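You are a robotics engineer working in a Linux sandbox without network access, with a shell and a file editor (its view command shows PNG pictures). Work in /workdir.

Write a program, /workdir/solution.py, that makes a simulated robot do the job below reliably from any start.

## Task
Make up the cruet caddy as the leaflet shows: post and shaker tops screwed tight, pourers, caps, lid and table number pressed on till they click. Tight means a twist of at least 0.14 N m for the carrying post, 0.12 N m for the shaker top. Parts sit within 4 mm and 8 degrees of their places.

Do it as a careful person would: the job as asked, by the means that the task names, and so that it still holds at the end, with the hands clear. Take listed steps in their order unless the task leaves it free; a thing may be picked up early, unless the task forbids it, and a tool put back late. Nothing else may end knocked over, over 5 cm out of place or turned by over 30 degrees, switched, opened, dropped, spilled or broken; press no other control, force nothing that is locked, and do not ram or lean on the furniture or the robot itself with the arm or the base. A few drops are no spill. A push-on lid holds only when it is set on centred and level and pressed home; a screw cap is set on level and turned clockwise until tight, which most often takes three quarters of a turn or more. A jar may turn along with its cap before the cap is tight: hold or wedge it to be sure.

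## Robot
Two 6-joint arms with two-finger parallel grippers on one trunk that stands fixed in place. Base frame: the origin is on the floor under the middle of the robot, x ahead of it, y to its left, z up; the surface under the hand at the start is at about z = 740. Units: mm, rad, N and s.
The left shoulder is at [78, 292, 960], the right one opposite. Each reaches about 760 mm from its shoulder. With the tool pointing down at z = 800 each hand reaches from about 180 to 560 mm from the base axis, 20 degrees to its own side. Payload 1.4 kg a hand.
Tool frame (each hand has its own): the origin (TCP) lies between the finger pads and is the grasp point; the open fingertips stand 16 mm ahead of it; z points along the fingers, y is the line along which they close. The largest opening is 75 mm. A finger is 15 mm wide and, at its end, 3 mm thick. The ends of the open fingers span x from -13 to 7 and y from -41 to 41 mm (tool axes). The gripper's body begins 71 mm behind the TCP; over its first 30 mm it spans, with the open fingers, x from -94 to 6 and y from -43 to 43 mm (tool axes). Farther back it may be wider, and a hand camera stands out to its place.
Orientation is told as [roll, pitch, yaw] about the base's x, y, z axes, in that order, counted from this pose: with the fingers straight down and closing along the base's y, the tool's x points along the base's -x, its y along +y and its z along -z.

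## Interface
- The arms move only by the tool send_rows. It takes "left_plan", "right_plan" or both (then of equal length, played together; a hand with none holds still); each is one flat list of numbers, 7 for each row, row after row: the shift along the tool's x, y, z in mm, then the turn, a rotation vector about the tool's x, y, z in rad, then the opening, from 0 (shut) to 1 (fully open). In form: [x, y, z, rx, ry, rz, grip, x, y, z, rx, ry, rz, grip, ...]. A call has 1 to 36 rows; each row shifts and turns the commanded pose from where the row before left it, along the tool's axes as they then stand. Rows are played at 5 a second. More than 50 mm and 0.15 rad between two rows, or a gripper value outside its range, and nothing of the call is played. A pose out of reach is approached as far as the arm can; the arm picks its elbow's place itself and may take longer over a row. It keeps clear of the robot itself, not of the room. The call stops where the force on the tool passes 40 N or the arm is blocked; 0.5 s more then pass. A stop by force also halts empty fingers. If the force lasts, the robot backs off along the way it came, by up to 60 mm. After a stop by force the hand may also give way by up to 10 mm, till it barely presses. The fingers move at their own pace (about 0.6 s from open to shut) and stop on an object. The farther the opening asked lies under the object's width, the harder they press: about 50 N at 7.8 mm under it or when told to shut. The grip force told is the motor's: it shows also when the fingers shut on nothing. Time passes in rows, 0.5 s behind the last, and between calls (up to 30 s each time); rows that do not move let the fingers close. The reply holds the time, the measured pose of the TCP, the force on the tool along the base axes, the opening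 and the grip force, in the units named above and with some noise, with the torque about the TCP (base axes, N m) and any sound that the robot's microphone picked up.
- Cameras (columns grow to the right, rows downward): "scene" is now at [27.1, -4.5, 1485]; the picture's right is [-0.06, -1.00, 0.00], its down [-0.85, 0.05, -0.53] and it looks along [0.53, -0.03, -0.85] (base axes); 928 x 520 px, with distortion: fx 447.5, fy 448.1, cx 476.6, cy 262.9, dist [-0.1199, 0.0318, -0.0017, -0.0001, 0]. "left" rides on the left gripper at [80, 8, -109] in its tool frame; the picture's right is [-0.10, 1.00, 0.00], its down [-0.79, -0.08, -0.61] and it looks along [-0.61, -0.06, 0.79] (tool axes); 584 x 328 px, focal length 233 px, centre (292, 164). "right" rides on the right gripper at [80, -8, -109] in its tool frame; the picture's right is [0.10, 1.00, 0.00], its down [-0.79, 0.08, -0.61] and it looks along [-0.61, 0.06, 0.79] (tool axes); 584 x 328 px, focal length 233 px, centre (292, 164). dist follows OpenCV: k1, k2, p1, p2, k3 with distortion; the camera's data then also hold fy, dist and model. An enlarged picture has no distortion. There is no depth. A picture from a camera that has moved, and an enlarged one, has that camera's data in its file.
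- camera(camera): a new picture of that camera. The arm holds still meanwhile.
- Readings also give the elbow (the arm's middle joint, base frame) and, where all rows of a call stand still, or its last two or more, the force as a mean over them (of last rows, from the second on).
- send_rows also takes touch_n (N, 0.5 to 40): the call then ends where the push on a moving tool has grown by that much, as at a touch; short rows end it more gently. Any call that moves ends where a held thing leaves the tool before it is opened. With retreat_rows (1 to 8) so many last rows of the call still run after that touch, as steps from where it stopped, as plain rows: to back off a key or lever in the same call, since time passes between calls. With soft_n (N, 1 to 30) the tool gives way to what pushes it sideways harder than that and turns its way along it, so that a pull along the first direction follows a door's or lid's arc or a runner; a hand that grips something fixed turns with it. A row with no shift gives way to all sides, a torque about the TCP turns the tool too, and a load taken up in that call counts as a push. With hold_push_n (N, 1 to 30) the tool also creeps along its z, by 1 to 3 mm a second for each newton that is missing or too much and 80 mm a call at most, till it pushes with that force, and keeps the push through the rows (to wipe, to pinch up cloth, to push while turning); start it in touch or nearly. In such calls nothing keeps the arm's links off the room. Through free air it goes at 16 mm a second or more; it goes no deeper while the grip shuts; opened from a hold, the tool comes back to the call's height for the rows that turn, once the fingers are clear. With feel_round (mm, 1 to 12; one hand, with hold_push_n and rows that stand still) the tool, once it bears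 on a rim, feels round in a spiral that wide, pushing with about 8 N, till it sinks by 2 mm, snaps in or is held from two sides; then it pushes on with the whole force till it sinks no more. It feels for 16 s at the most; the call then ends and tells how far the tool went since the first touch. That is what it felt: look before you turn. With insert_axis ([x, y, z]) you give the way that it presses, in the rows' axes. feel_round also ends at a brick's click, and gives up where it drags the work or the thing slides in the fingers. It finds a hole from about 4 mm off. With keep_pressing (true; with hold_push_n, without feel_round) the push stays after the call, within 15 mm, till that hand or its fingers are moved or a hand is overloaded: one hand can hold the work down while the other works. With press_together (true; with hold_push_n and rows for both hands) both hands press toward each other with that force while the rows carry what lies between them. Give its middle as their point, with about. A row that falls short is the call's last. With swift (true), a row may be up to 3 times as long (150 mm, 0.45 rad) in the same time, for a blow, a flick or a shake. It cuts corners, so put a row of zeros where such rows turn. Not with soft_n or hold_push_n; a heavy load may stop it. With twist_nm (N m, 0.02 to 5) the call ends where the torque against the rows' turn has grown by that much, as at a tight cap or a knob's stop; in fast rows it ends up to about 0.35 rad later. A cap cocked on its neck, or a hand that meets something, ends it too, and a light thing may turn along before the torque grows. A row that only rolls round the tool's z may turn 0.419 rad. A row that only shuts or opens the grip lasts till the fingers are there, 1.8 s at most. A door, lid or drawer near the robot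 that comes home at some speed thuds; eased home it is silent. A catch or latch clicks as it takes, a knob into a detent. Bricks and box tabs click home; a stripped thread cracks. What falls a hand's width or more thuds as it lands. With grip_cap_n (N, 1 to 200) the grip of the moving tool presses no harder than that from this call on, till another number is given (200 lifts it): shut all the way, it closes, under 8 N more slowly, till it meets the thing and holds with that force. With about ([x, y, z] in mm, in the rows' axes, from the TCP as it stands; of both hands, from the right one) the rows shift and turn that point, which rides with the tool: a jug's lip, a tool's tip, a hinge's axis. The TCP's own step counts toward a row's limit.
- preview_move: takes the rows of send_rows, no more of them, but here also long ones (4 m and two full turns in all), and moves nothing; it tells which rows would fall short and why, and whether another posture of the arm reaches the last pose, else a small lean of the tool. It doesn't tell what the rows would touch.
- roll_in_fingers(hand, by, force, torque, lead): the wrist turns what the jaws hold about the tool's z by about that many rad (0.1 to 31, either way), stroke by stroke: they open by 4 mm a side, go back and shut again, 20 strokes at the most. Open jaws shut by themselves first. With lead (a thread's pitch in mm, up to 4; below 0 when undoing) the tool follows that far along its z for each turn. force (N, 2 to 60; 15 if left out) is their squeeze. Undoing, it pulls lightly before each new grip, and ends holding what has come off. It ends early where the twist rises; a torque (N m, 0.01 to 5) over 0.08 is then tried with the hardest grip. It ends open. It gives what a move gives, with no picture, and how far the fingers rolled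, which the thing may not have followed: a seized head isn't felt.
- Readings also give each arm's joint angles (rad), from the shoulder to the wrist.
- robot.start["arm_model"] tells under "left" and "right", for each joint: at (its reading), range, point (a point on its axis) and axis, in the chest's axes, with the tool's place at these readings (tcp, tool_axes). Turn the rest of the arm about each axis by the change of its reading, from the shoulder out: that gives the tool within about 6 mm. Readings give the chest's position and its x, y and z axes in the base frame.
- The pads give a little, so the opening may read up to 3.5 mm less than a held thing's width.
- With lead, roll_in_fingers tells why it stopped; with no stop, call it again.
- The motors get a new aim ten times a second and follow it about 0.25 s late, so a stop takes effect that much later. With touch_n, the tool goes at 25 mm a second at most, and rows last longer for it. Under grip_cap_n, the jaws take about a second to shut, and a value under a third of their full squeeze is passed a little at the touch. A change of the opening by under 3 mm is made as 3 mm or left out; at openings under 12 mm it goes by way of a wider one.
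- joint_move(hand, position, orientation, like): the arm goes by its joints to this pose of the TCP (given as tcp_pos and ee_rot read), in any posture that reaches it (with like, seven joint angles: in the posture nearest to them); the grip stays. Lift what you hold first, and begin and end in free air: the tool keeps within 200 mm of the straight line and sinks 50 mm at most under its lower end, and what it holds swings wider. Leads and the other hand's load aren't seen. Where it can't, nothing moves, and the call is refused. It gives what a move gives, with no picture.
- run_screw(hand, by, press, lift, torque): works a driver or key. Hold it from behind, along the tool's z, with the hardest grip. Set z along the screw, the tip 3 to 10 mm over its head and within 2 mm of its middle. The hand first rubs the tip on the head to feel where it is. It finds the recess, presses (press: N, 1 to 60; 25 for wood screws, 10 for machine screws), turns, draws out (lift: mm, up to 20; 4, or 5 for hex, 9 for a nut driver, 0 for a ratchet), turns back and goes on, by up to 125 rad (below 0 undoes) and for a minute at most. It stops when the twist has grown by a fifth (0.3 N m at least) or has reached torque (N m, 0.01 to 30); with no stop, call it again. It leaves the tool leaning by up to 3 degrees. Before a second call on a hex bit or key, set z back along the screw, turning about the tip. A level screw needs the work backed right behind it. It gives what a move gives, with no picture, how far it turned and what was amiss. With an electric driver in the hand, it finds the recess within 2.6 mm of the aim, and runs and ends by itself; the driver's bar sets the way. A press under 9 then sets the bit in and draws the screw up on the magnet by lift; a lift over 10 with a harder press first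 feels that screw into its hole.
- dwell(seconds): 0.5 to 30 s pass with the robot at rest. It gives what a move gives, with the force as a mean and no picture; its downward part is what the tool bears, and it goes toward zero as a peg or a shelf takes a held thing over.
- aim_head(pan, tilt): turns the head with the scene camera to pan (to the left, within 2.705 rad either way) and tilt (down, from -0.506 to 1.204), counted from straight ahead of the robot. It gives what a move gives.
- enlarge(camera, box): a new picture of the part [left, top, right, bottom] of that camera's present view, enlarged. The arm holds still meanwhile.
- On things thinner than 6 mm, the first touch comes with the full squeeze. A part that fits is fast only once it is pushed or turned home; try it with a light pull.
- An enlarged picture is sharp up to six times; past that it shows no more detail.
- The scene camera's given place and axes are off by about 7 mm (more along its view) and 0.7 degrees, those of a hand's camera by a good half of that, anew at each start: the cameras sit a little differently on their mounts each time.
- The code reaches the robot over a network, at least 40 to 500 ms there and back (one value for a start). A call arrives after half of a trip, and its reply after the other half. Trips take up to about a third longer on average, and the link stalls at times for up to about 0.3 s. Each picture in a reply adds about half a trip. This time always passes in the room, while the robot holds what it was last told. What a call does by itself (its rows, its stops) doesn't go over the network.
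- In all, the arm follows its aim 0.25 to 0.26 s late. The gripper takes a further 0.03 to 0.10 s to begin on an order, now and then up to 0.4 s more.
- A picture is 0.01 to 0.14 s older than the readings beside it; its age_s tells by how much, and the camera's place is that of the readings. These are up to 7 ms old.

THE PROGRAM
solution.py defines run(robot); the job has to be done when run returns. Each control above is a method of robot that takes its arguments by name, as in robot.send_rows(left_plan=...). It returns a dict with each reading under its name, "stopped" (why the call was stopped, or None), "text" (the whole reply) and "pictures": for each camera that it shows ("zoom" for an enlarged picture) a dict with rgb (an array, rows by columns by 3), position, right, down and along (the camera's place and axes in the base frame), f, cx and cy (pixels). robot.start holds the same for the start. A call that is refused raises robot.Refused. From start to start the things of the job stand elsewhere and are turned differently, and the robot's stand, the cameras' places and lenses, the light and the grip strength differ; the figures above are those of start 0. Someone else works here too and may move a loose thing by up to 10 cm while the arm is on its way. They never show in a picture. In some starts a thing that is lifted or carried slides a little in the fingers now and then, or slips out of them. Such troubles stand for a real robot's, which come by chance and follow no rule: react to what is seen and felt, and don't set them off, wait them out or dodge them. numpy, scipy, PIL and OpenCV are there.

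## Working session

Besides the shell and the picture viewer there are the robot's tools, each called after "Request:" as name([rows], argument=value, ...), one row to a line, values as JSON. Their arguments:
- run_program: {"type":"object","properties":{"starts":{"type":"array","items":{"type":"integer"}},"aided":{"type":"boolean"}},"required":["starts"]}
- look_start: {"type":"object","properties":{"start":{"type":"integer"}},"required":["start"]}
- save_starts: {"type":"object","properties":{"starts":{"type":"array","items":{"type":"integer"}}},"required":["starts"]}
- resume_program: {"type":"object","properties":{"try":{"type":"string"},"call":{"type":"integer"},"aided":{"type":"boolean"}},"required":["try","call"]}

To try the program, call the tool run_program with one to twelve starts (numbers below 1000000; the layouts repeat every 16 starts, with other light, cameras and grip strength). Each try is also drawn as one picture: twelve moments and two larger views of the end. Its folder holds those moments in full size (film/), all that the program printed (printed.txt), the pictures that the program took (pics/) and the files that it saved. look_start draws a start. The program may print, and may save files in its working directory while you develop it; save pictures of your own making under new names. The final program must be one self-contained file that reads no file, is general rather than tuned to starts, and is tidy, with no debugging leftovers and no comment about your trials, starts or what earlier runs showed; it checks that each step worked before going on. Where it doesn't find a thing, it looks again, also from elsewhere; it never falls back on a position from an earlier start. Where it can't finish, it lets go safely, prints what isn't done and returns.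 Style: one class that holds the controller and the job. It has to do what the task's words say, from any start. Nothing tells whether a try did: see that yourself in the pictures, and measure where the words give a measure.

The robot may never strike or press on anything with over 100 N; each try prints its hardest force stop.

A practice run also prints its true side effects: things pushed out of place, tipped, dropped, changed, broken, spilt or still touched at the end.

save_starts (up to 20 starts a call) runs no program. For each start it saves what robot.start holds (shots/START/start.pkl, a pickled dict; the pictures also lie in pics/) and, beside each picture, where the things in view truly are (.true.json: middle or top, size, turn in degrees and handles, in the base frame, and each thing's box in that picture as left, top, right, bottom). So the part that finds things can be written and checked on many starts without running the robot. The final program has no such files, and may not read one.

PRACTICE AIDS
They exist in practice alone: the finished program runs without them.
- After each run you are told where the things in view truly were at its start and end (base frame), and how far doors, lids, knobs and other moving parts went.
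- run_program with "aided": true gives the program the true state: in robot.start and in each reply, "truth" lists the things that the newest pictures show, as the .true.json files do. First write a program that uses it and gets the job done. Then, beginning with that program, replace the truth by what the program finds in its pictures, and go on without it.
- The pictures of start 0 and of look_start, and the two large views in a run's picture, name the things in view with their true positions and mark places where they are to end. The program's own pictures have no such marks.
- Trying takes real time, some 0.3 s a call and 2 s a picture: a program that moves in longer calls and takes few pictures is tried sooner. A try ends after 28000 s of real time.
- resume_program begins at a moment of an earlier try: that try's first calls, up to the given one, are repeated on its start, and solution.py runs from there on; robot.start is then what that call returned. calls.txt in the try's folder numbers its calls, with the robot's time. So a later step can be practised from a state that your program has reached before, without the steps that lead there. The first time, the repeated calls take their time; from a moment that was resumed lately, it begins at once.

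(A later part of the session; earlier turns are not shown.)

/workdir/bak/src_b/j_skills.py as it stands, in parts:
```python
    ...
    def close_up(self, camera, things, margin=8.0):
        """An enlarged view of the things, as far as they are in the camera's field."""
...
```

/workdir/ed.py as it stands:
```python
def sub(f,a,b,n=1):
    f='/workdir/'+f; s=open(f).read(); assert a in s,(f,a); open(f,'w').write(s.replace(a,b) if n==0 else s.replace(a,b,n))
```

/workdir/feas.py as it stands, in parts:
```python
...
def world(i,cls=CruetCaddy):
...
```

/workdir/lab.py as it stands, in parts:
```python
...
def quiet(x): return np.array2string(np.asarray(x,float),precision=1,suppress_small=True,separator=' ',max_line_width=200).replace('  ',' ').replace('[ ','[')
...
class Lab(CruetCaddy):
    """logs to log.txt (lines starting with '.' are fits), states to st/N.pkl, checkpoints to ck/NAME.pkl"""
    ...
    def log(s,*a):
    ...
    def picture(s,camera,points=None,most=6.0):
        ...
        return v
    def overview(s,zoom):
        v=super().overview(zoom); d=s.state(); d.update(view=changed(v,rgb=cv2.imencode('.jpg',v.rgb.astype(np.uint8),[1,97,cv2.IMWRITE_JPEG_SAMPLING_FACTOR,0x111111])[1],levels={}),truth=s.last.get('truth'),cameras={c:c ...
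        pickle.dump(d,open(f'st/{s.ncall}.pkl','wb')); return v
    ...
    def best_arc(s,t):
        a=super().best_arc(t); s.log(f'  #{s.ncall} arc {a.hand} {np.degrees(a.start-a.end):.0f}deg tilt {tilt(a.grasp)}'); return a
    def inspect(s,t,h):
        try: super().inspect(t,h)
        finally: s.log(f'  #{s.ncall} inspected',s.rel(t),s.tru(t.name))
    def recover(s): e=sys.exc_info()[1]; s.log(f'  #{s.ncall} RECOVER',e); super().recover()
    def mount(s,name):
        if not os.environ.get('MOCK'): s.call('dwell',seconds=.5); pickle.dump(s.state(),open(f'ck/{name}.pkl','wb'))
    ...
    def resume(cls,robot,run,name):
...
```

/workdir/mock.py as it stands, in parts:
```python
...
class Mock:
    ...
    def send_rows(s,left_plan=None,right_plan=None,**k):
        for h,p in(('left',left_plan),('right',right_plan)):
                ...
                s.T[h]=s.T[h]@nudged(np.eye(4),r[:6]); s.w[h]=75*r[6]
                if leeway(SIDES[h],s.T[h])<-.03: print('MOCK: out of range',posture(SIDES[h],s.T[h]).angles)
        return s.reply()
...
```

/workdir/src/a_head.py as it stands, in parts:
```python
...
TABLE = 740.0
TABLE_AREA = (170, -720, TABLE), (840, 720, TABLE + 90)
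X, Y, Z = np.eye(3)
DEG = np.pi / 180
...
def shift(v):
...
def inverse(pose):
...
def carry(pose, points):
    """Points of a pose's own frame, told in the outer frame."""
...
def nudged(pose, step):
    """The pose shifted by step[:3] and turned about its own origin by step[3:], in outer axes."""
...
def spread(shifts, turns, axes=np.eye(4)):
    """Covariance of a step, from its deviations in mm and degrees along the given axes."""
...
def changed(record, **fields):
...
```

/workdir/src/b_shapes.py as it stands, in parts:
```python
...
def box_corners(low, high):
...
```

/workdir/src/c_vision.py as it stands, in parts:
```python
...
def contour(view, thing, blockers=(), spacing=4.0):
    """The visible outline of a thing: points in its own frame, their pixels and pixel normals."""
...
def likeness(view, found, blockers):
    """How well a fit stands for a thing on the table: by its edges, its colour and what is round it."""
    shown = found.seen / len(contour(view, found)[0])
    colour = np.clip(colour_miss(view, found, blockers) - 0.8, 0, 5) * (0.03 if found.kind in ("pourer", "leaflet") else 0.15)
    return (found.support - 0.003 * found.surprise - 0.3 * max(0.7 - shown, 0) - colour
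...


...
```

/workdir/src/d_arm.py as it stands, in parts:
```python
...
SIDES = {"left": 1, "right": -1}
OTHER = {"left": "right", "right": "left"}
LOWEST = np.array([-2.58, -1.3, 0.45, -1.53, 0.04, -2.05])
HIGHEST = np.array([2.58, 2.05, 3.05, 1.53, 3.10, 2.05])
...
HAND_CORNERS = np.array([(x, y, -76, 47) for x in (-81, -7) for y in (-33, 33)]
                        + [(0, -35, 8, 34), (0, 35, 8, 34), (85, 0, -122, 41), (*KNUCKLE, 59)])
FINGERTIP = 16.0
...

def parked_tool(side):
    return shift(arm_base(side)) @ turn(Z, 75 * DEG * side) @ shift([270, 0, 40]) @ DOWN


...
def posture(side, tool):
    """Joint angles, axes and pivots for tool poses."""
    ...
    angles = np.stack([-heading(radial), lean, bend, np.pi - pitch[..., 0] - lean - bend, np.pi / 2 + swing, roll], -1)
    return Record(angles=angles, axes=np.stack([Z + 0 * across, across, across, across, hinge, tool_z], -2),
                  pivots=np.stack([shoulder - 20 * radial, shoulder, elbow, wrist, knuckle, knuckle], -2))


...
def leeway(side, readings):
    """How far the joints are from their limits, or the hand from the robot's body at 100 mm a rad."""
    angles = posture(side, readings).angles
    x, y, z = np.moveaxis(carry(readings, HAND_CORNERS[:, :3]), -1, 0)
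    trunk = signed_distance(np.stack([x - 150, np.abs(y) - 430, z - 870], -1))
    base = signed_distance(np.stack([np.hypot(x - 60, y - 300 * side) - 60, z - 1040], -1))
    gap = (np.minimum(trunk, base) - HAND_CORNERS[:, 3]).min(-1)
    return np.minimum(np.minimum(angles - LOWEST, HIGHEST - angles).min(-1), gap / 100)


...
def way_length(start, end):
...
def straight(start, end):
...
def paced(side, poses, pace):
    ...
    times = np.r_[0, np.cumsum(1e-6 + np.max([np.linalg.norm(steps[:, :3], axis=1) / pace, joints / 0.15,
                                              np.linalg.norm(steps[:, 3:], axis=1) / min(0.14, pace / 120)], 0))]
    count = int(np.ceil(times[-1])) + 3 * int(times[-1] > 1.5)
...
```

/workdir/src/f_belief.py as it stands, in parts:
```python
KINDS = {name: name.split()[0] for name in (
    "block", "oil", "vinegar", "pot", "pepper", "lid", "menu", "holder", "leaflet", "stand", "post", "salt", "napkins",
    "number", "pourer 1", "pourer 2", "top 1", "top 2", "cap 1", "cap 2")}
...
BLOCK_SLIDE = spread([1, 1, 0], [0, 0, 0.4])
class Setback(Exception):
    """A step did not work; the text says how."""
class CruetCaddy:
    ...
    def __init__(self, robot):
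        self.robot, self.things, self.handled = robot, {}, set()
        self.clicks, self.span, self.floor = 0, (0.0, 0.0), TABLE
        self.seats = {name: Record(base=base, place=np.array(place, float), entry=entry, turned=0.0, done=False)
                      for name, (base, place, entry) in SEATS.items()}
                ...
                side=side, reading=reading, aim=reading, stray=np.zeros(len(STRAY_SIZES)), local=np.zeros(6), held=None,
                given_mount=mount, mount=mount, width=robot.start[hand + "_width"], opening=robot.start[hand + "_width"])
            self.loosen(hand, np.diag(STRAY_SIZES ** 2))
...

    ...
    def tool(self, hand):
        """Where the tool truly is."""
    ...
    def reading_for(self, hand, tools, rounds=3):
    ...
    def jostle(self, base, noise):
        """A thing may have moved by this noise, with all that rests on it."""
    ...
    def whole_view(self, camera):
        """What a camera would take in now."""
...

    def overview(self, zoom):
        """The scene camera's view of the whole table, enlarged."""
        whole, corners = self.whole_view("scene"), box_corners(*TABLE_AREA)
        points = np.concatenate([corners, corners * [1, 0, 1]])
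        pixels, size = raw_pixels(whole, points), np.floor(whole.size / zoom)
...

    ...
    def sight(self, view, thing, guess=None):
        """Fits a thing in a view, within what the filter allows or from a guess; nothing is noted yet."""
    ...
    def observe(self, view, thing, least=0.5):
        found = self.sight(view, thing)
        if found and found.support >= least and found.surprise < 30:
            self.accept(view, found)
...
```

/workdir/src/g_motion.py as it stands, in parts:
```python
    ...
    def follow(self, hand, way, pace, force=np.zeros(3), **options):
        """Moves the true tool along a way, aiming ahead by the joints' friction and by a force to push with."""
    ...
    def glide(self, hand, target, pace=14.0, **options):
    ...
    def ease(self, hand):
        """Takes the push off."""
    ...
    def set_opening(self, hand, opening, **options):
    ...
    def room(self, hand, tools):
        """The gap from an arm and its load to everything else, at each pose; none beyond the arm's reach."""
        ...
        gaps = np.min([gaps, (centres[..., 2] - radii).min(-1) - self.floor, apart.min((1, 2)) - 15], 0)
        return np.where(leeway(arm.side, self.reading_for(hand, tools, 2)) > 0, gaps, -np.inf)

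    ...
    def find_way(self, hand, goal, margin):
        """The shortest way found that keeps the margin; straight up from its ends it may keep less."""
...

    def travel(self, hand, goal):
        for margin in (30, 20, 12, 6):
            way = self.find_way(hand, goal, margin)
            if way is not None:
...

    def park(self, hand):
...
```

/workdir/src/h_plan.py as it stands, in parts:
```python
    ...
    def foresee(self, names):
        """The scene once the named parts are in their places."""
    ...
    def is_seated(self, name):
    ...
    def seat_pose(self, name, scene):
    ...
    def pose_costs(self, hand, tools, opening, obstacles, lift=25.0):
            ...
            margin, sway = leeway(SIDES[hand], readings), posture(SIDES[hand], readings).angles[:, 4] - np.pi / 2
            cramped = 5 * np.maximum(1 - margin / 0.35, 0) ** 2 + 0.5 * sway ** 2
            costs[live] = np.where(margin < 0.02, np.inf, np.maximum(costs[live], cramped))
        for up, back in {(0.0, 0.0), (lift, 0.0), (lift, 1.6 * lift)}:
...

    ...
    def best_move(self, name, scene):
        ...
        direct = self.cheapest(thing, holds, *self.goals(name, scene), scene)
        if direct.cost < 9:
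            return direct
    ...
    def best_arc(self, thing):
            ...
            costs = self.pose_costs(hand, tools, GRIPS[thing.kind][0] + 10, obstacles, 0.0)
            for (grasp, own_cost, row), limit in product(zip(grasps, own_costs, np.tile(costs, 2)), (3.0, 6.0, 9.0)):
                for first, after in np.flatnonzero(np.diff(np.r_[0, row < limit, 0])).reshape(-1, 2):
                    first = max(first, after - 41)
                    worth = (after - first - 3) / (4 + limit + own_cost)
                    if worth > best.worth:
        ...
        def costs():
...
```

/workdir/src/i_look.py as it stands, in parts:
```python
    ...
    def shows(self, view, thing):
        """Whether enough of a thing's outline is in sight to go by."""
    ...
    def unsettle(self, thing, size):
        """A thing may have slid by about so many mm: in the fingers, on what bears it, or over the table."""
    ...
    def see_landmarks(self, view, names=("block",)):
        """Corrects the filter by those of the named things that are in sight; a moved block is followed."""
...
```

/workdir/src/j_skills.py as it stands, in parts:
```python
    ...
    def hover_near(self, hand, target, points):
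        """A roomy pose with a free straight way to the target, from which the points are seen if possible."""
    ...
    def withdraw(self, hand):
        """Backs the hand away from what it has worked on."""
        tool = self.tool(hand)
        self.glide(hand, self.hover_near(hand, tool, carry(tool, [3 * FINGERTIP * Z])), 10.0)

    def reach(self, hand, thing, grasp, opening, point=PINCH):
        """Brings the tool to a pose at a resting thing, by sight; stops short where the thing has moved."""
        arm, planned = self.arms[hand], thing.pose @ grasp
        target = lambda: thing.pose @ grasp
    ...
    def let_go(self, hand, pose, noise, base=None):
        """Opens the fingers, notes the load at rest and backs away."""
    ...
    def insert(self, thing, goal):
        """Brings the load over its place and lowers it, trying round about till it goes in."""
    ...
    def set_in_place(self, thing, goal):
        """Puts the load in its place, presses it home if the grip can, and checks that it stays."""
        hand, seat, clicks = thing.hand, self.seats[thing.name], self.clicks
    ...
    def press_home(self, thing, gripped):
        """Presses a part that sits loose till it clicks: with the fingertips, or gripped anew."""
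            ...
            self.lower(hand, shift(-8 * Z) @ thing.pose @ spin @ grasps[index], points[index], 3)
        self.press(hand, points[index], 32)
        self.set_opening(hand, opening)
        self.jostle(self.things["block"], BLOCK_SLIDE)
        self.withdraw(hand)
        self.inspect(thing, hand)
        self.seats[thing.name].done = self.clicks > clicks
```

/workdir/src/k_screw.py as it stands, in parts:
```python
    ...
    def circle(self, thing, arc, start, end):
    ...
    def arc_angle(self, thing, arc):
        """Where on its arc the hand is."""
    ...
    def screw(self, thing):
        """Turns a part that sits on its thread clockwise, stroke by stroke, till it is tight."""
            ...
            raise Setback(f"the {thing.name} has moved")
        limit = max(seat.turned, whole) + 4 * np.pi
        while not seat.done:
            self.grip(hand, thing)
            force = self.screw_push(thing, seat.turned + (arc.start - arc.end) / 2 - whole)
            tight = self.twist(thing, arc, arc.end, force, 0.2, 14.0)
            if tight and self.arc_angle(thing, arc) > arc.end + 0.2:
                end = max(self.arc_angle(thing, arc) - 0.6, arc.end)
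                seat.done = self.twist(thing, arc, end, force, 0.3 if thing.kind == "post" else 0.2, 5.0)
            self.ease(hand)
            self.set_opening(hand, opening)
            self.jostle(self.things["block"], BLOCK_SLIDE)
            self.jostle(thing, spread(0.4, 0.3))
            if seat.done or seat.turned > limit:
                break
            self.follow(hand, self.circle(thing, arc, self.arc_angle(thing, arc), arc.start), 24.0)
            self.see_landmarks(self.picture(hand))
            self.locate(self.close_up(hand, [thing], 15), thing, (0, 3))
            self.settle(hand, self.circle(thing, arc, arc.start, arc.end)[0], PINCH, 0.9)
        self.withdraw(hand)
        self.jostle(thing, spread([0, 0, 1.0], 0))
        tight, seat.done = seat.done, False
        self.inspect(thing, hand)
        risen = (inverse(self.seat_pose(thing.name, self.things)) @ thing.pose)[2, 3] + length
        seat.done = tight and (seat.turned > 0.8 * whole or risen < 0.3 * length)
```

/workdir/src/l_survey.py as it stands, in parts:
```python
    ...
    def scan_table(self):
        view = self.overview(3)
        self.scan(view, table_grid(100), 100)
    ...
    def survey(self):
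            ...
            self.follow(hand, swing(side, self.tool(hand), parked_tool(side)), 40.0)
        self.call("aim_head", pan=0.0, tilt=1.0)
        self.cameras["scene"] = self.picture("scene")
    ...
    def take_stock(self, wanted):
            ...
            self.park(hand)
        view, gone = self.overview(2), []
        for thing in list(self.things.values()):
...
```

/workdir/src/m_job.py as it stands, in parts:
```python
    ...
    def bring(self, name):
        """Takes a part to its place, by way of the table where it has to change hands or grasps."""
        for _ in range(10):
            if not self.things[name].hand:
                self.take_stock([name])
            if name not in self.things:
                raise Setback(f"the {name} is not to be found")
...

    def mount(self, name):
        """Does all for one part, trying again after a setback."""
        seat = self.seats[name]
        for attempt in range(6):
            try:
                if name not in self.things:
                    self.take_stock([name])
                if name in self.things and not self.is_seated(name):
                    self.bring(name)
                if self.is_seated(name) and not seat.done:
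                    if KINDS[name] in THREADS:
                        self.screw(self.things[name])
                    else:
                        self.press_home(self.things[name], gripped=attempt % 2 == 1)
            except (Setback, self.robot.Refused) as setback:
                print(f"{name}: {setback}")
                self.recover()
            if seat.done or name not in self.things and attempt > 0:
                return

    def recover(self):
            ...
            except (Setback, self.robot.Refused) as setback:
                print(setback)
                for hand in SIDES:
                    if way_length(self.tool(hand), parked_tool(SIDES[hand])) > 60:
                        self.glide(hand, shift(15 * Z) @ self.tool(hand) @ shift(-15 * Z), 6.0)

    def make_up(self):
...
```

```bash
cd /workdir; cat > tmp/e.py <<'EOF'
from ed import sub
sub('src/c_vision.py','''    shown = found.seen / len(contour(view, found)[0])
''','''    shown = found.seen / len(contour(changed(view, centre=view.centre + 5000, size=view.size + 10000), found)[0])
''')
sub('src/a_head.py','TABLE_AREA = (170, -720, TABLE), (840, 720, TABLE + 90)\n','')
sub('src/f_belief.py','''    def overview(self, zoom):
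        """The scene camera's view of the whole table, enlarged."""
        whole, corners = self.whole_view("scene"), box_corners(*TABLE_AREA)
''','''    def overview(self, zoom, height):
        """The scene camera's view of the whole table and so many mm over its far side, enlarged."""
        whole = self.whole_view("scene")
        corners = np.array([(x, y, z) for x, z in ((170, TABLE), (840, TABLE + height)) for y in (-720, 720)], float)
''')
sub('src/l_survey.py','self.overview(3)','self.overview(3, 340)')
sub('src/l_survey.py','self.overview(2)','self.overview(2, 90)')
sub('src/l_survey.py','tilt=1.0','tilt=0.92')
sub('lab.py','def overview(s,zoom):\n        v=super().overview(zoom)','def overview(s,*a):\n        v=super().overview(*a)')
sub('src/l_survey.py','''            found = self.sight(view, thing)
            if found and found.support > 0.6''','''            found = self.sight(view, thing)
            if found and found.support > 0.6''')
EOF
./py tmp/e.py
cat > solution.py <<'EOF'
import sys; sys.path.insert(0,'/workdir')
from lab import *
def run(robot):
    s=Lab(robot)
    try: s.make_up()
    finally: s.log(f'END #{s.ncall} clock {s.last["clock"]} real {time.time()-s.t0:.0f}')
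EOF
cat > tmp/m.py <<'EOF'
import os; os.environ['MOCK']='1'
from lab import *
from feas import world
import mock
os.makedirs('/workdir/tmp/mock_start0',exist_ok=True); os.chdir('/workdir/tmp/mock_start0')
class M(Lab):
    def locate(s,view,thing,sizes=()): s.shows(view,thing); s.unsettle(thing,0); return True
    def has_hold(s,h,t): return True
    def press(s,*a): 
        s.clicks+=a[2]>10; a=(a[0],a[1],1); super().press(*a)
    def bear(s,h,rest,p,f): return super().bear(h,rest,p,f*0)
    def screw_push(s,t,late): super().screw_push(t,late); return np.zeros(3)
    def twist(s,t,arc,end,f,tq,pace): return super().twist(t,arc,max(end,s.arc_angle(t,arc)-.5) if s.seats[t.name].turned>13 else end,f,tq,pace) or s.seats[t.name].turned>13
    def survey(s): pass
    def take_stock(s,w):
        for h in SIDES: s.park(h)
for i in map(int,sys.argv[1:]):
    s=world(i,M); s.reading_for=lambda h,t,r=1:t.copy(); s.make_up(); print(i,s.ncall,s.last['clock'],time.time()-s.t0)
EOF
./py tmp/m.py 0 2>&1 | tail -20; grep -v '^\.' tmp/mock_start0/log.txt | head -50
```

```text
MOCK: out of range [0.62 1.14 0.24 1.94 2.28 1.82]
MOCK: out of range [0.62 1.14 0.24 1.95 2.28 1.82]
MOCK: out of range [0.63 1.13 0.24 1.95 2.28 1.83]
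MOCK: out of range [0.63 1.13 0.24 1.96 2.28 1.83]
MOCK: out of range [0.63 1.12 0.24 1.97 2.28 1.83]
MOCK: out of range [0.63 1.11 0.24 1.98 2.28 1.83]
MOCK: out of range [0.64 1.11 0.24 1.99 2.28 1.84]
MOCK: out of range [0.64 1.11 0.24 1.99 2.28 1.84]
Traceback (most recent call last):
  File "/workdir/tmp/m.py", line 18, in <module>
    s=world(i,M); s.reading_for=lambda h,t,r=1:t.copy(); s.make_up(); print(i,s.ncall,s.last['clock'],time.time()-s.t0)
                                                         ~~~~~~~~~^^
  File "src", line 2066, in make_up
  File "/workdir/lab.py", line 69, in mount
    s.log(f'== {name} #{s.ncall} clock {s.last["clock"]:.0f} real {time.time()-s.t0:.0f}'); super().mount(name); s.seats[name].done or s.log('  FAILED',name)
                                                                                            ~~~~~~~~~~~~~^^^^^^
  File "src", line 2043, in mount
  File "src", line 1798, in press_home
  File "src", line 926, in pressing_poses
KeyError: 'vinegar'
== post #0 clock 0 real 0
  #2 move post cost 1.3 right final from[557. -383.] tilt 40
  #9 grip w0.0
  #11 move post cost 0.0 right final 
  #30 lowered left -0.5 F[0, 0, 0] off[0.  0. -2.5] 0deg tilt 40
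  #36 inspected off[0. 0. 0.] 0deg 
  #36 arc left 200deg tilt 0
  #47 twist 0.2 f0 to 201  M0 F[0, 0, 0]
  #56 twist 0.2 f0 to 401  M0 F[0, 0, 0]
  #64 twist 0.2 f0 to 602  M0 F[0, 0, 0]
  #72 twist 0.2 f0 to 803  M0 F[0, 0, 0]
  #80 twist 0.2 f0 to 832  M0 F[0, 0, 0]
  #82 twist 0.3 f0 to 862  M0 F[0, 0, 0]
  #88 inspected off[0.  0. -2.4] 0deg 
  #88 arc left 200deg tilt 0
  #97 twist 0.2 f0 to 891  M0 F[0, 0, 0]
  #99 twist 0.3 f0 to 920  M0 F[0, 0, 0]
  #105 inspected off[0.  0. -2.6] 0deg 
  #105 arc left 200deg tilt 0
  #115 twist 0.2 f0 to 949  M0 F[0, 0, 0]
  #117 twist 0.3 f0 to 978  M0 F[0, 0, 0]
  #123 inspected off[0.  0. -2.7] 0deg 
  #123 arc left 200deg tilt 0
  #133 twist 0.2 f0 to 1007  M0 F[0, 0, 0]
  #135 twist 0.3 f0 to 1037  M0 F[0, 0, 0]
  #141 inspected off[0.  0. -2.9] 0deg 
== number #141 clock 178 real 2
  #142 move number cost 3.2 right final from[333. -435.] tilt 40
  #149 grip w0.0
  #151 move number cost 1.3 right final 
  #170 lowered left 0.4 F[0, 0, 0] off[-0. -0. -1.6] 0deg tilt 40
  #173 pressed 1: peak 0 went[-0. -0.9 -0.7]
  #179 inspected off[0. 0. -0.] 0deg 
== menu #179 clock 212 real 3
  #180 move menu cost 7.2 right final from[675. -120.] tilt 75
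  #188 grip w0.0
  #190 move menu cost 2.6 right final 
  #212 lowered left -0.5 F[0, 0, 0] off[-0. -0.1 -2.5] 0deg tilt 75
  #218 inspected off[0. 0. 0.] 0deg 
== napkins #218 clock 253 real 6
  #219 move napkins cost 2.5 left final from[679. 76.] tilt 45
  #227 grip w0.0
  #229 move napkins cost 0.1 left final 
  #252 lowered left -1.5 F[0, 0, 0] off[-0.  0. -3.5] 0deg tilt 45
  #258 inspected off[0. 0. 0.] 0deg 
== vinegar #258 clock 297 real 9
  #259 move vinegar cost 7.4 left stop [400. -30.] from[651. 146.] tilt 40
  #267 grip w0.0
  #269 move vinegar cost 8.6 left final 
  #292 lowered left -0.5 F[0, 0, 0] off[-0.  0.1 -2.5] 0deg tilt 40
```

```bash
cd /workdir; grep -v '^\.' tmp/mock_start0/log.txt | tail -8; sed -i "s/print('MOCK: out of range',posture(SIDES\[h\],s.T\[h\]).angles)/s.bad=getattr(s,'bad',{}); s.bad.setdefault(s.n,posture(SIDES[h],s.T[h]).angles.round(2))/" mock.py; cat > tmp/e.py <<'EOF'
from ed import sub
sub('tmp/m.py',"s.make_up(); print(i,s.ncall,s.last['clock'],time.time()-s.t0)","""0
    try: s.make_up()
    finally: print(i,s.ncall,round(s.last['clock']),round(time.time()-s.t0),list(getattr(s.robot,'bad',{}).items())[:4]); os.rename('log.txt',f'log{i}.txt')""")
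EOF
./py tmp/e.py; ./py tmp/m.py 0 2>&1 | tail -20 | head -8
```

```text
  #258 inspected off[0. 0. 0.] 0deg 
== vinegar #258 clock 297 real 9
  #259 move vinegar cost 7.4 left stop [400. -30.] from[651. 146.] tilt 40
  #267 grip w0.0
  #269 move vinegar cost 8.6 left final 
  #292 lowered left -0.5 F[0, 0, 0] off[-0.  0.1 -2.5] 0deg tilt 40
  #294 RECOVER no free approach for the left arm
  #303 RECOVER no free way for the left arm
no free way for the left arm
no free way for the left arm
no free way for the left arm
vinegar: no free way for the left arm
no free way for the left arm
no free way for the left arm
no free way for the left arm
0 312 353 12 [(208, array([0.57, 1.1 , 0.61, 1.58, 2.27, 1.77])), (209, array([0.58, 1.21, 0.29, 1.79, 2.27, 1.79])), (210, array([0.58, 1.21, 0.29, 1.79, 2.27, 1.79])), (211, array([0.58, 1.23, 0.24, 1.83, 2.27, 1.79]))]
```

```bash
cd /workdir; cat > tmp/e.py <<'EOF'
from ed import sub
sub('src/d_arm.py','''    return Record(angles=angles, axes=np.stack([Z + 0 * across, across, across, across, hinge, tool_z], -2),
''','''    return Record(angles=angles, stretch=np.hypot(out, up),
                  axes=np.stack([Z + 0 * across, across, across, across, hinge, tool_z], -2),
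''')
sub('src/d_arm.py','''    """How far the joints are from their limits, or the hand from the robot's body at 100 mm a rad."""
    angles = posture(side, readings).angles
''','''    """How far the joints are from their limits, or at 100 mm a rad, the hand from full reach and from the body."""
    arm = posture(side, readings)
''')
sub('src/d_arm.py','''    gap = (np.minimum(trunk, base) - HAND_CORNERS[:, 3]).min(-1)
    return np.minimum(np.minimum(angles - LOWEST, HIGHEST - angles).min(-1), gap / 100)''','''    gap = np.minimum((np.minimum(trunk, base) - HAND_CORNERS[:, 3]).min(-1), FULL_STRETCH - arm.stretch)
    return np.minimum(np.minimum(arm.angles - LOWEST, HIGHEST - arm.angles).min(-1), gap / 100)''')
sub('src/d_arm.py','LOWEST = np.array([-2.58, -1.3, 0.45,','FULL_STRETCH = 514.0\nLOWEST = np.array([-2.58, -1.3, 0.0,')
sub('src/h_plan.py','''            cramped = 5 * np.maximum(1 - margin / 0.35, 0) ** 2 + 0.5 * sway ** 2
            costs[live] = np.where(margin < 0.02,''','''            cramped = 0.4 / np.clip(margin + 0.03, 0.03, 0.4) - 1 + 0.5 * sway ** 2
            costs[live] = np.where(margin < 0.01,''')
sub('src/h_plan.py','direct.cost < 9','direct.cost < 6')
sub('src/g_motion.py','''        return np.where(leeway(arm.side, self.reading_for(hand, tools, 2)) > 0, gaps, -np.inf)''','''        margins = leeway(arm.side, self.reading_for(hand, tools, 2))
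        return np.where(margins > 0, gaps, np.minimum(gaps, 100 * margins))''')
sub('src/g_motion.py','''    def travel(self, hand, goal):
        for margin''','''    def travel(self, hand, goal):
        self.hand = hand
        for margin''')
sub('src/f_belief.py','''        self.clicks, self.span, self.floor = 0, (0.0, 0.0), TABLE
''','''        self.hand, self.clicks, self.span, self.floor = "left", 0, (0.0, 0.0), TABLE
''')
sub('src/f_belief.py','entry=entry, turned=0.0, done=False)','entry=entry, turned=0.0, fast=False, done=False)')
sub('src/j_skills.py','''        """Puts the load in its place, presses it home if the grip can, and checks that it stays."""''','''        """Puts the load in its place, and presses it home if the grip can."""''')
sub('src/j_skills.py','''        self.jostle(self.things["block"], BLOCK_SLIDE)
        self.let_go(hand, self.things[seat.base].pose @ place, spread([0.8, 0.8, 1.0], 1.5), seat.base)
        seat.turned = 0.0
        self.inspect(thing, hand)
        seat.done = self.clicks > clicks if thing.kind in PRESSES else thing.kind not in THREADS

    def inspect(self, thing, hand):
        """Checks by sight that a part sits in its place; if not, it is a loose part again."""
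        self.see_landmarks(self.picture(hand))
        seen = [self.locate(self.close_up(camera, [thing], 15), thing, (0, 4, 12)) for camera in (hand, "scene")]
''','''        seat.turned, seat.fast = 0.0, self.clicks > clicks if thing.kind in PRESSES else thing.kind not in THREADS
        self.jostle(self.things["block"], BLOCK_SLIDE)
        self.let_go(hand, self.things[seat.base].pose @ place, spread([0.8, 0.8, 1.0], 1.5), seat.base)

    def inspect(self, thing):
        """Checks by sight that a part sits in its place; if not, it is a loose part again."""
        self.see_landmarks(self.picture(self.hand))
        seen = [self.locate(self.close_up(camera, [thing], 15), thing, (0, 4, 12)) for camera in (self.hand, "scene")]
''')
sub('src/j_skills.py','''        self.press(hand, points[index], 32)
        self.set_opening(hand, opening)
        self.jostle(self.things["block"], BLOCK_SLIDE)
        self.withdraw(hand)
        self.inspect(thing, hand)
        self.seats[thing.name].done = self.clicks > clicks
''','''        if self.clicks == clicks:
            self.press(hand, points[index], 32)
        self.seats[thing.name].fast = self.clicks > clicks
        self.ease(hand)
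        self.set_opening(hand, opening)
        self.jostle(self.things["block"], BLOCK_SLIDE)
        self.withdraw(hand)
''')
sub('src/k_screw.py','''        limit = max(seat.turned, whole) + 4 * np.pi
        while not seat.done:''','''        limit, tight = max(seat.turned, whole) + 4 * np.pi, False
        while True:''')
sub('src/k_screw.py','''            tight = self.twist(thing, arc, arc.end, force, 0.2, 14.0)
            if tight and self.arc_angle(thing, arc) > arc.end + 0.2:
                end = max(self.arc_angle(thing, arc) - 0.6, arc.end)
                seat.done = self.twist(''','''            if self.twist(thing, arc, arc.end, force, 0.2, 14.0) and self.arc_angle(thing, arc) > arc.end + 0.2:
                end = max(self.arc_angle(thing, arc) - 0.6, arc.end)
                tight = self.twist(''')
sub('src/k_screw.py','if seat.done or seat.turned','if tight or seat.turned')
sub('src/k_screw.py','''        tight, seat.done = seat.done, False
        self.inspect(thing, hand)
        risen = (inverse(self.seat_pose(thing.name, self.things)) @ thing.pose)[2, 3] + length
        seat.done = tight and (seat.turned > 0.8 * whole or risen < 0.3 * length)
''','''        if tight and seat.turned < 0.8 * whole:
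            self.inspect(thing)
            tight = (inverse(self.seat_pose(thing.name, self.things)) @ thing.pose)[2, 3] < -0.7 * length
        seat.fast = tight
''')
s=open('src/m_job.py').read(); a=s.index('    def mount('); b=s.index('    def recover')
s=s[:a]+'''    def mount(self, name):
        """Does all for one part, trying again after a setback."""
        seat = self.seats[name]
        for attempt in range(8):
            try:
                if not self.is_seated(name):
                    self.bring(name)
                elif not seat.fast and KINDS[name] in THREADS:
                    self.screw(self.things[name])
                elif not seat.fast:
                    self.press_home(self.things[name], gripped=attempt % 2 == 0)
                self.inspect(self.things[name])
                seat.done = seat.fast
            except (Setback, self.robot.Refused) as setback:
                print(f"{name}: {setback}")
                self.recover()
            if seat.done:
                return

'''+s[b:]
s=s.replace('''            if not self.things[name].hand:
                self.take_stock([name])
''','''            if name not in self.things or not self.things[name].hand:
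                self.take_stock([name])
''')
open('src/m_job.py','w').write(s)
sub('lab.py','def inspect(s,t,h):\n        try: super().inspect(t,h)','def inspect(s,t):\n        try: super().inspect(t)')
sub('tmp/m.py',"t.turned>13 else","t.turned>13 else",0) if 0 else 0
sub('tmp/m.py',"s.seats[t.name].turned>13","s.seats[t.name].turned>(24 if t.kind=='post' else 13)",0)
EOF
./py tmp/e.py; (./py tmp/m.py 0 2 4 > tmp/f1.txt 2>&1 &  sleep 1; wait); cat tmp/f1.txt | tail -20; grep -h 'move.*from\|arc\|RECOV\|FAIL' tmp/mock_start0/log0.txt
```

```text
no free way for the left arm
no free way for the left arm
no free way for the left arm
salt: no free way for the left arm
no free way for the left arm
no free way for the left arm
no free way for the left arm
salt: no free way for the left arm
no free way for the left arm
no free way for the left arm
no free way for the left arm
no free way for the left arm
no free way for the left arm
no free way for the left arm
Not done: number, menu, napkins, oil, vinegar, pourer 1, pourer 2, cap 1, cap 2, salt, pot, pepper, top 1, top 2, lid
0 697 934 36 [(81, array([0.34, 0.76, 0.84, 1.57, 1.56, 0.91])), (82, array([0.34, 0.81, 0.65, 1.71, 1.56, 0.91])), (83, array([0.34, 0.81, 0.65, 1.71, 1.56, 0.91])), (84, array([0.34, 0.82, 0.62, 1.73, 1.56, 0.91]))]
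The caddy is made up.
2 911 1028 30 []
The caddy is made up.
4 907 1018 30 []
  #2 move post cost 1.3 right final from[557. -383.] tilt 40
  #36 arc left 200deg tilt 0
  #112 RECOVER no free way for the left arm
  #121 RECOVER no free way for the left arm
  #130 RECOVER no free way for the left arm
  #139 RECOVER no free way for the left arm
  #148 RECOVER no free way for the left arm
  #157 RECOVER no free way for the left arm
  #166 RECOVER no free way for the left arm
  #175 RECOVER no free way for the left arm
  FAILED number
  #184 RECOVER no free way for the left arm
  #193 RECOVER no free way for the left arm
  #202 RECOVER no free way for the left arm
  #211 RECOVER no free way for the left arm
  #220 RECOVER no free way for the left arm
  #229 RECOVER no free way for the left arm
  #238 RECOVER no free way for the left arm
  #247 RECOVER no free way for the left arm
  FAILED menu
  #256 RECOVER no free way for the left arm
  #265 RECOVER no free way for the left arm
  #274 RECOVER no free way for the left arm
  #283 RECOVER no free way for the left arm
  #292 RECOVER no free way for the left arm
  #301 RECOVER no free way for the left arm
  #310 RECOVER no free way for the left arm
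  #319 RECOVER no free way for the left arm
  FAILED napkins
  #328 RECOVER no free way for the left arm
  #337 RECOVER no free way for the left arm
  #346 RECOVER no free way for the left arm
  #355 RECOVER no free way for the left arm
  #364 RECOVER no free way for the left arm
  #373 RECOVER no free way for the left arm
  #382 RECOVER no free way for the left arm
  #391 RECOVER no free way for the left arm
  FAILED vinegar
  #400 RECOVER no free way for the left arm
  #409 RECOVER no free way for the left arm
  #418 RECOVER no free way for the left arm
  #427 RECOVER no free way for the left arm
  #436 RECOVER no free way for the left arm
  #445 RECOVER no free way for the left arm
  #454 RECOVER no free way for the left arm
  #463 RECOVER no free way for the left arm
  FAILED oil
  #472 RECOVER no free way for the left arm
  #481 RECOVER no free way for the left arm
  #490 RECOVER no free way for the left arm
  #499 RECOVER no free way for the left arm
  #508 RECOVER no free way for the left arm
  #517 RECOVER no free way for the left arm
  #526 RECOVER no free way for the left arm
  #535 RECOVER no free way for the left arm
  FAILED pepper
  #544 RECOVER no free way for the left arm
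  #553 RECOVER no free way for the left arm
  #562 RECOVER no free way for the left arm
  #571 RECOVER no free way for the left arm
  #580 RECOVER no free way for the left arm
  #589 RECOVER no free way for the left arm
  #598 RECOVER no free way for the left arm
  #607 RECOVER no free way for the left arm
  FAILED pot
  #616 RECOVER no free way for the left arm
  #625 RECOVER no free way for the left arm
  #634 RECOVER no free way for the left arm
  #643 RECOVER no free way for the left arm
  #652 RECOVER no free way for the left arm
  #661 RECOVER no free way for the left arm
  #670 RECOVER no free way for the left arm
  #679 RECOVER no free way for the left arm
  FAILED salt
  #688 RECOVER None
```

```bash
cd /workdir; head -22 tmp/mock_start0/log0.txt; cat > tmp/e.py <<'EOF'
from feas import *
c=world(0); c.things=c.foresee(['post']); t=c.things['post']; a=c.best_arc(t); W=c.circle(t,a,a.start,a.end)[::8]; print(posture(1,W).angles, leeway(1,W))
EOF
./py tmp/e.py
```

```text
== post #0 clock 0 real 0
  #2 move post cost 1.3 right final from[557. -383.] tilt 40
  #9 grip w0.0
  #11 move post cost 0.0 right final 
  #30 lowered left -0.5 F[0, 0, 0] off[0.  0. -2.5] 0deg tilt 40
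  #36 inspected off[0. 0. 0.] 0deg 
  #36 arc left 200deg tilt 0
  #47 twist 0.2 f0 to 201  M0 F[0, 0, 0]
  #56 twist 0.2 f0 to 401  M0 F[0, 0, 0]
  #64 twist 0.2 f0 to 602  M0 F[0, 0, 0]
  #72 twist 0.2 f0 to 803  M0 F[0, 0, 0]
  #80 twist 0.2 f0 to 1004  M0 F[0, 0, 0]
  #88 twist 0.2 f0 to 1204  M0 F[0, 0, 0]
  #96 twist 0.2 f0 to 1405  M0 F[0, 0, 0]
  #104 twist 0.2 f0 to 1434  M0 F[0, 0, 0]
  #106 twist 0.3 f0 to 1464  M0 F[0, 0, 0]
  #112 inspected off[0. 0. -4.] 0deg 
== number #112 clock 172 real 1
  #112 RECOVER no free way for the left arm
  #121 RECOVER no free way for the left arm
  #130 RECOVER no free way for the left arm
  #139 RECOVER no free way for the left arm
[[ 0.33  0.53  1.47  1.14  1.57  1.94]
 [ 0.33  0.61  1.34  1.19  1.57  1.46]
 [ 0.34  0.7   1.2   1.24  1.57  1.  ]
 [ 0.38  0.77  1.08  1.29  1.57  0.56]
 [ 0.42  0.8   1.02  1.32  1.57  0.13]
 [ 0.46  0.79  1.03  1.31  1.57 -0.3 ]
 [ 0.5   0.74  1.12  1.27  1.57 -0.73]
 [ 0.53  0.66  1.26  1.22  1.57 -1.18]] [0.11 0.34 0.29 0.24 0.21 0.22 0.26 0.31]
```

```bash
cd /workdir; cat > tmp/e.py <<'EOF'
from ed import sub
sub('src/d_arm.py','/ min(0.14, pace / 120)]','/ np.minimum(0.14, pace / 120)]')
sub('src/g_motion.py','''        margins = leeway(arm.side, self.reading_for(hand, tools, 2))
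        return np.where(margins > 0, gaps, np.minimum(gaps, 100 * margins))''','''        least = min(leeway(arm.side, arm.reading) - 0.02, 0)
        return np.where(leeway(arm.side, self.reading_for(hand, tools, 2)) > least, gaps, -np.inf)''')
s=open('src/g_motion.py').read(); a=s.index('    def travel('); b=s.index('    def park')
s=s[:a]+'''    def edge_away(self, hand):
        """Moves a hand that is hemmed in to the roomiest pose nearby."""
        start = self.tool(hand)
        ends = nudged(start, self.random.uniform(-1, 1, (200, 6)) * [50, 50, 35, 0.15, 0.15, 0.15] + np.r_[15 * Z, 0 * Z])
        worths = self.room(hand, ends) + 60 * np.minimum(leeway(SIDES[hand], self.reading_for(hand, ends, 2)), 0.3)
        need = min(self.room(hand, start[None])[0] - 1.5, 6)
        for end in ends[np.argsort(-worths)]:
            if self.room(hand, straight(start, end)).min() > need:
                return self.glide(hand, end, 6.0)

    def travel(self, hand, goal):
        """Goes to a pose by the roomiest way, slowly where it is narrow."""
        self.hand = hand
        for margin in (30, 20, 13, 8, 5):
            if margin < 15 and self.room(hand, self.tool(hand)[None])[0] < 15:
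                self.edge_away(hand)
            way = self.find_way(hand, goal, margin)
            if way is not None:
                pace = np.clip(-1.3 * maximum_filter(-self.room(hand, way[1:]), 5), 10, 26 if self.arms[hand].held else 40)
                if self.follow(hand, way, pace)["stopped"] or way_length(self.tool(hand), goal) > 40:
                    raise Setback(f"the {hand} arm did not get where it was going")
                return
        raise Setback(f"no free way for the {hand} arm")

'''+s[b:]
open('src/g_motion.py','w').write(s)
sub('src/j_skills.py','''        tool = self.tool(hand)
        self.glide(hand, self.hover_near(hand, tool, carry(tool, [3 * FINGERTIP * Z])), 10.0)
''','''        tool = self.tool(hand)
        try:
            self.glide(hand, self.hover_near(hand, tool, carry(tool, [3 * FINGERTIP * Z])), 10.0)
        except Setback:
            self.edge_away(hand)
''')
sub('src/m_job.py','''                print(setback)
                for hand in SIDES:
                    if way_length(self.tool(hand), parked_tool(SIDES[hand])) > 60:
                        self.glide(hand, shift(15 * Z) @ self.tool(hand) @ shift(-15 * Z), 6.0)
''','''                print(setback)
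''')
sub('src/h_plan.py','''worth = (after - first - 3) / (4 + limit + own_cost)''','''worth = (after - first - 3) / (4 + own_cost + row[first:after].mean() + 0.5 * row[first:after].max())''')
sub('src/h_plan.py','(3.0, 6.0, 9.0)','(1.5, 3.0, 5.0, 9.0)')
EOF
./py tmp/e.py; cat > tmp/mm.sh <<'EOF'
cd /workdir; sed -i "s#mock_start0'#mock_start0'#" tmp/m.py
run(){ for i in "$@"; do mkdir -p tmp/mk$i; sed "s#tmp/mock_start0#tmp/mk$i#g" tmp/m.py > tmp/mk$i/m.py; ./py tmp/mk$i/m.py $i 2>&1 | uniq | tail -3 | cut -c1-200 > tmp/mk$i/out; done; }
A=(); B=(); k=0; for i in "$@"; do if ((k%2)); then B+=($i); else A+=($i); fi; k=$((k+1)); done
run "${A[@]}" & run "${B[@]}"; wait
for i in "$@"; do cat tmp/mk$i/out | grep -v 'made up'; grep -h 'arc ' tmp/mk$i/log$i.txt | awk '{printf "%s %s/%s; ", $3,$4,$6}'; grep -c 'stop \[.*from' tmp/mk$i/log$i.txt; grep -h RECOVER tmp/mk$i/log$i.txt | grep -v None | cut -d' ' -f5- | uniq | head -3; done
EOF
bash tmp/mm.sh 0 1 2 3 4 5 6 7 8 9 10 11 12 13 14 15
```

```text
0 934 1050 37 []
left 200deg/10; right 95deg/48; left 150deg/15; 2
    assert np.linalg.norm(r[:3])<=50 and np.linalg.norm(r[3:6])<=.15 and 0<=r[6]<=1,r
           ^^^^^^^^^^^^^^^^^^^^^^^^^^^^^^^^^^^^^^^^^^^^^^^^^^^^^^^^^^^^^^^^^^^^^^^^
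AssertionError: [ 3.7   6.76 -1.52  0.    0.01 -0.05  1.  ]
0
2 911 1029 32 []
left 200deg/10; left 155deg/48; left 145deg/48; 2
top 2: the top 2 is not to be found
Not done: top 2
3 857 921 141 []
left 200deg/10; left 155deg/48; 1
no free way for the left arm
the top 2 is not to be found
4 903 1008 30 []
left 155deg/20; left 145deg/48; left 160deg/48; 1
5 928 1043 36 []
left 170deg/20; left 150deg/48; right 155deg/40; 2
pourer 1: no hand can bring the pourer 1 to its place
Not done: pourer 1, cap 1
6 856 947 31 []
left 160deg/20; left 150deg/40; left 175deg/30; 2
no hand can bring the pourer 1 to its place
menu: no free way for the right arm
7 971 1090 48 []
right 200deg/10; right 160deg/40; right 160deg/48; 2
no free way for the right arm
cap 2: no hand can bring the cap 2 to its place
Not done: menu, cap 1, cap 2
8 847 944 28 []
left 130deg/40; right 155deg/40; left 155deg/40; 1
no hand can bring the menu to its place
no hand can bring the cap 1 to its place
no hand can bring the cap 2 to its place
post: no free approach for the left arm
Not done: post, number
9 821 818 26 []
left 200deg/10; left 200deg/10; left 200deg/10; left 200deg/10; left 200deg/10; left 200deg/10; left 200deg/10; left 90deg/40; left 110deg/15; 0
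no free approach for the left arm
    assert np.linalg.norm(r[:3])<=50 and np.linalg.norm(r[3:6])<=.15 and 0<=r[6]<=1,r
           ^^^^^^^^^^^^^^^^^^^^^^^^^^^^^^^^^^^^^^^^^^^^^^^^^^^^^^^^^^^^^^^^^^^^^^^^
AssertionError: [ 3.71  2.32 -1.42  0.01  0.   -0.05  1.  ]
0
    assert np.linalg.norm(r[:3])<=50 and np.linalg.norm(r[3:6])<=.15 and 0<=r[6]<=1,r
           ^^^^^^^^^^^^^^^^^^^^^^^^^^^^^^^^^^^^^^^^^^^^^^^^^^^^^^^^^^^^^^^^^^^^^^^^
AssertionError: [ 3.93  4.34 -1.4   0.    0.   -0.05  1.  ]
0
    assert np.linalg.norm(r[:3])<=50 and np.linalg.norm(r[3:6])<=.15 and 0<=r[6]<=1,r
           ^^^^^^^^^^^^^^^^^^^^^^^^^^^^^^^^^^^^^^^^^^^^^^^^^^^^^^^^^^^^^^^^^^^^^^^^
AssertionError: [-6.41 13.04 -0.31  0.    0.   -0.02  1.  ]
0
13 917 1044 36 []
left 150deg/30; right 140deg/48; left 160deg/40; 1
    assert np.linalg.norm(r[:3])<=50 and np.linalg.norm(r[3:6])<=.15 and 0<=r[6]<=1,r
           ^^^^^^^^^^^^^^^^^^^^^^^^^^^^^^^^^^^^^^^^^^^^^^^^^^^^^^^^^^^^^^^^^^^^^^^^
AssertionError: [-2.52 14.09 -2.42 -0.    0.   -0.03  1.  ]
0
vinegar: no free way for the left arm
15 909 1026 45 []
left 165deg/20; right 150deg/40; left 155deg/48; 0
no free way for the left arm
```

```bash
cd /workdir; cat > tmp/e.py <<'EOF'
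from ed import sub
sub('src/f_belief.py','opening=robot.start[hand + "_width"])','opening=FULLY_OPEN)')
EOF
./py tmp/e.py
```

```text
(no output)
```

Request:
run_program(starts=[20,21], aided=true)

```text
start 20: the program ran to its end; ended at 1910 s after 1527 calls; force stops 0; side effects: none; picture: runs/037_start20/film.png
truly, at the start (base frame, mm): cruet caddy block middle [521.0, 164.0, 761.0], turned -88.0 degrees; ceramic oil cruet middle [531.0, 464.0, 796.0], turned -157.0 degrees; ceramic vinegar cruet middle [636.0, 520.0, 796.0], turned 48.0 degrees; salt shaker middle [660.0, 367.0, 771.0], turned 31.0 degrees; pepper shaker middle [351.0, 536.0, 771.0], turned 109.0 degrees; toothpick pot middle [442.0, 343.0, 774.0], turned -78.0 degrees; napkin pack middle [356.0, 243.0, 782.0], turned 73.0 degrees; tapas menu middle [658.0, 33.0, 806.0], turned -78.0 degrees; carrying post middle [497.0, -239.0, 818.0], turned -67.0 degrees; table number middle [369.0, -195.0, 752.0], turned -137.0 degrees; steel pourer middle [574.0, -15.0, 751.0], turned -177.0 degrees; pourer cap middle [411.0, -17.0, 747.0], turned -48.0 degrees; steel pourer middle [589.0, -195.0, 751.0], turned -16.0 degrees; pourer cap middle [317.0, 88.0, 747.0], turned -174.0 degrees; shaker top middle [688.0, 251.0, 749.0], turned -123.0 degrees; shaker top middle [519.0, 337.0, 749.0], turned 28.0 degrees
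truly, at the end (base frame, mm): cruet caddy block middle [522.0, 166.0, 761.0], turned -88.0 degrees; ceramic oil cruet middle [526.0, 242.0, 808.0], turned 148.0 degrees; ceramic vinegar cruet middle [534.0, 92.0, 808.0], turned 69.0 degrees; salt shaker middle [466.0, 238.0, 783.0], turned -14.0 degrees; pepper shaker middle [470.0, 89.0, 783.0], turned -172.0 degrees; toothpick pot middle [467.0, 164.0, 786.0], turned 115.0 degrees; napkin pack middle [582.0, 225.0, 794.0], turned -88.0 degrees; tapas menu middle [586.0, 110.0, 814.0], turned -88.0 degrees; carrying post middle [530.0, 166.0, 844.0], turned -25.0 degrees; table number middle [530.0, 166.0, 919.0], turned -95.0 degrees; steel pourer middle [526.0, 242.0, 878.0], turned 102.0 degrees; pourer cap middle [525.0, 242.0, 902.0], turned -147.0 degrees; steel pourer middle [534.0, 92.0, 878.0], turned -147.0 degrees; pourer cap middle [534.0, 92.0, 901.0], turned -162.0 degrees; shaker top middle [470.0, 89.0, 811.0], turned 77.0 degrees; shaker top middle [466.0, 238.0, 811.0], turned -179.0 degrees
Not done: cap 1

start 21: the program ran to its end; ended at 2383 s after 1563 calls; force stops 1, the hardest at 40 N; side effects: none; picture: runs/037_start21/film.png
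truly, at the start (base frame, mm): cruet caddy block middle [465.0, 60.0, 761.0], turned -90.0 degrees; ceramic oil cruet middle [498.0, 230.0, 796.0], turned -148.0 degrees; ceramic vinegar cruet middle [217.0, 355.0, 796.0], turned -101.0 degrees; salt shaker middle [310.0, 465.0, 771.0], turned -78.0 degrees; pepper shaker middle [418.0, 253.0, 771.0], turned -111.0 degrees; toothpick pot middle [631.0, 351.0, 774.0], turned -176.0 degrees; napkin pack middle [530.0, -119.0, 782.0], turned -85.0 degrees; tapas menu middle [644.0, -68.0, 806.0], turned -93.0 degrees; carrying post middle [482.0, -321.0, 818.0], turned -85.0 degrees; table number middle [319.0, -421.0, 752.0], turned -101.0 degrees; steel pourer middle [293.0, -124.0, 751.0], turned -139.0 degrees; pourer cap middle [635.0, 41.0, 747.0], turned 70.0 degrees; steel pourer middle [454.0, -106.0, 751.0], turned 53.0 degrees; pourer cap middle [288.0, 127.0, 747.0], turned 91.0 degrees; shaker top middle [643.0, 192.0, 749.0], turned -70.0 degrees; shaker top middle [545.0, 498.0, 749.0], turned -97.0 degrees
truly, at the end (base frame, mm): cruet caddy block middle [468.0, 62.0, 761.0], turned -91.0 degrees; ceramic oil cruet middle [477.0, 137.0, 808.0], turned -179.0 degrees; ceramic vinegar cruet middle [474.0, -14.0, 808.0], turned 128.0 degrees; salt shaker middle [415.0, 136.0, 783.0], turned -170.0 degrees; pepper shaker middle [424.0, -2.0, 786.0], turned -64.0 degrees; toothpick pot middle [415.0, 63.0, 786.0], turned 144.0 degrees; napkin pack middle [530.0, 118.0, 794.0], turned 89.0 degrees; tapas menu middle [528.0, 4.0, 814.0], turned -91.0 degrees; carrying post middle [476.0, 62.0, 844.0], turned -50.0 degrees; table number middle [476.0, 62.0, 919.0], turned 16.0 degrees; steel pourer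 middle [474.0, -14.0, 878.0], turned -175.0 degrees; pourer cap middle [474.0, -14.0, 901.0], turned -162.0 degrees; steel pourer middle [477.0, 137.0, 878.0], turned -134.0 degrees; pourer cap middle [477.0, 137.0, 901.0], turned 169.0 degrees; shaker top middle [443.0, 15.0, 799.0], turned 116.0 degrees; shaker top middle [415.0, 136.0, 811.0], turned -1.0 degrees
napkins: the napkins does not sit in its place
top 1: the fingers missed the top 1
top 1: the top 1 is not where it was
top 1: the top 1 is not where it was
top 1: the top 1 is not where it was
top 1: the top 1 is not where it was
top 1: the top 1 is not where it was
top 1: the top 1 is not where it was
Not done: top 1
```

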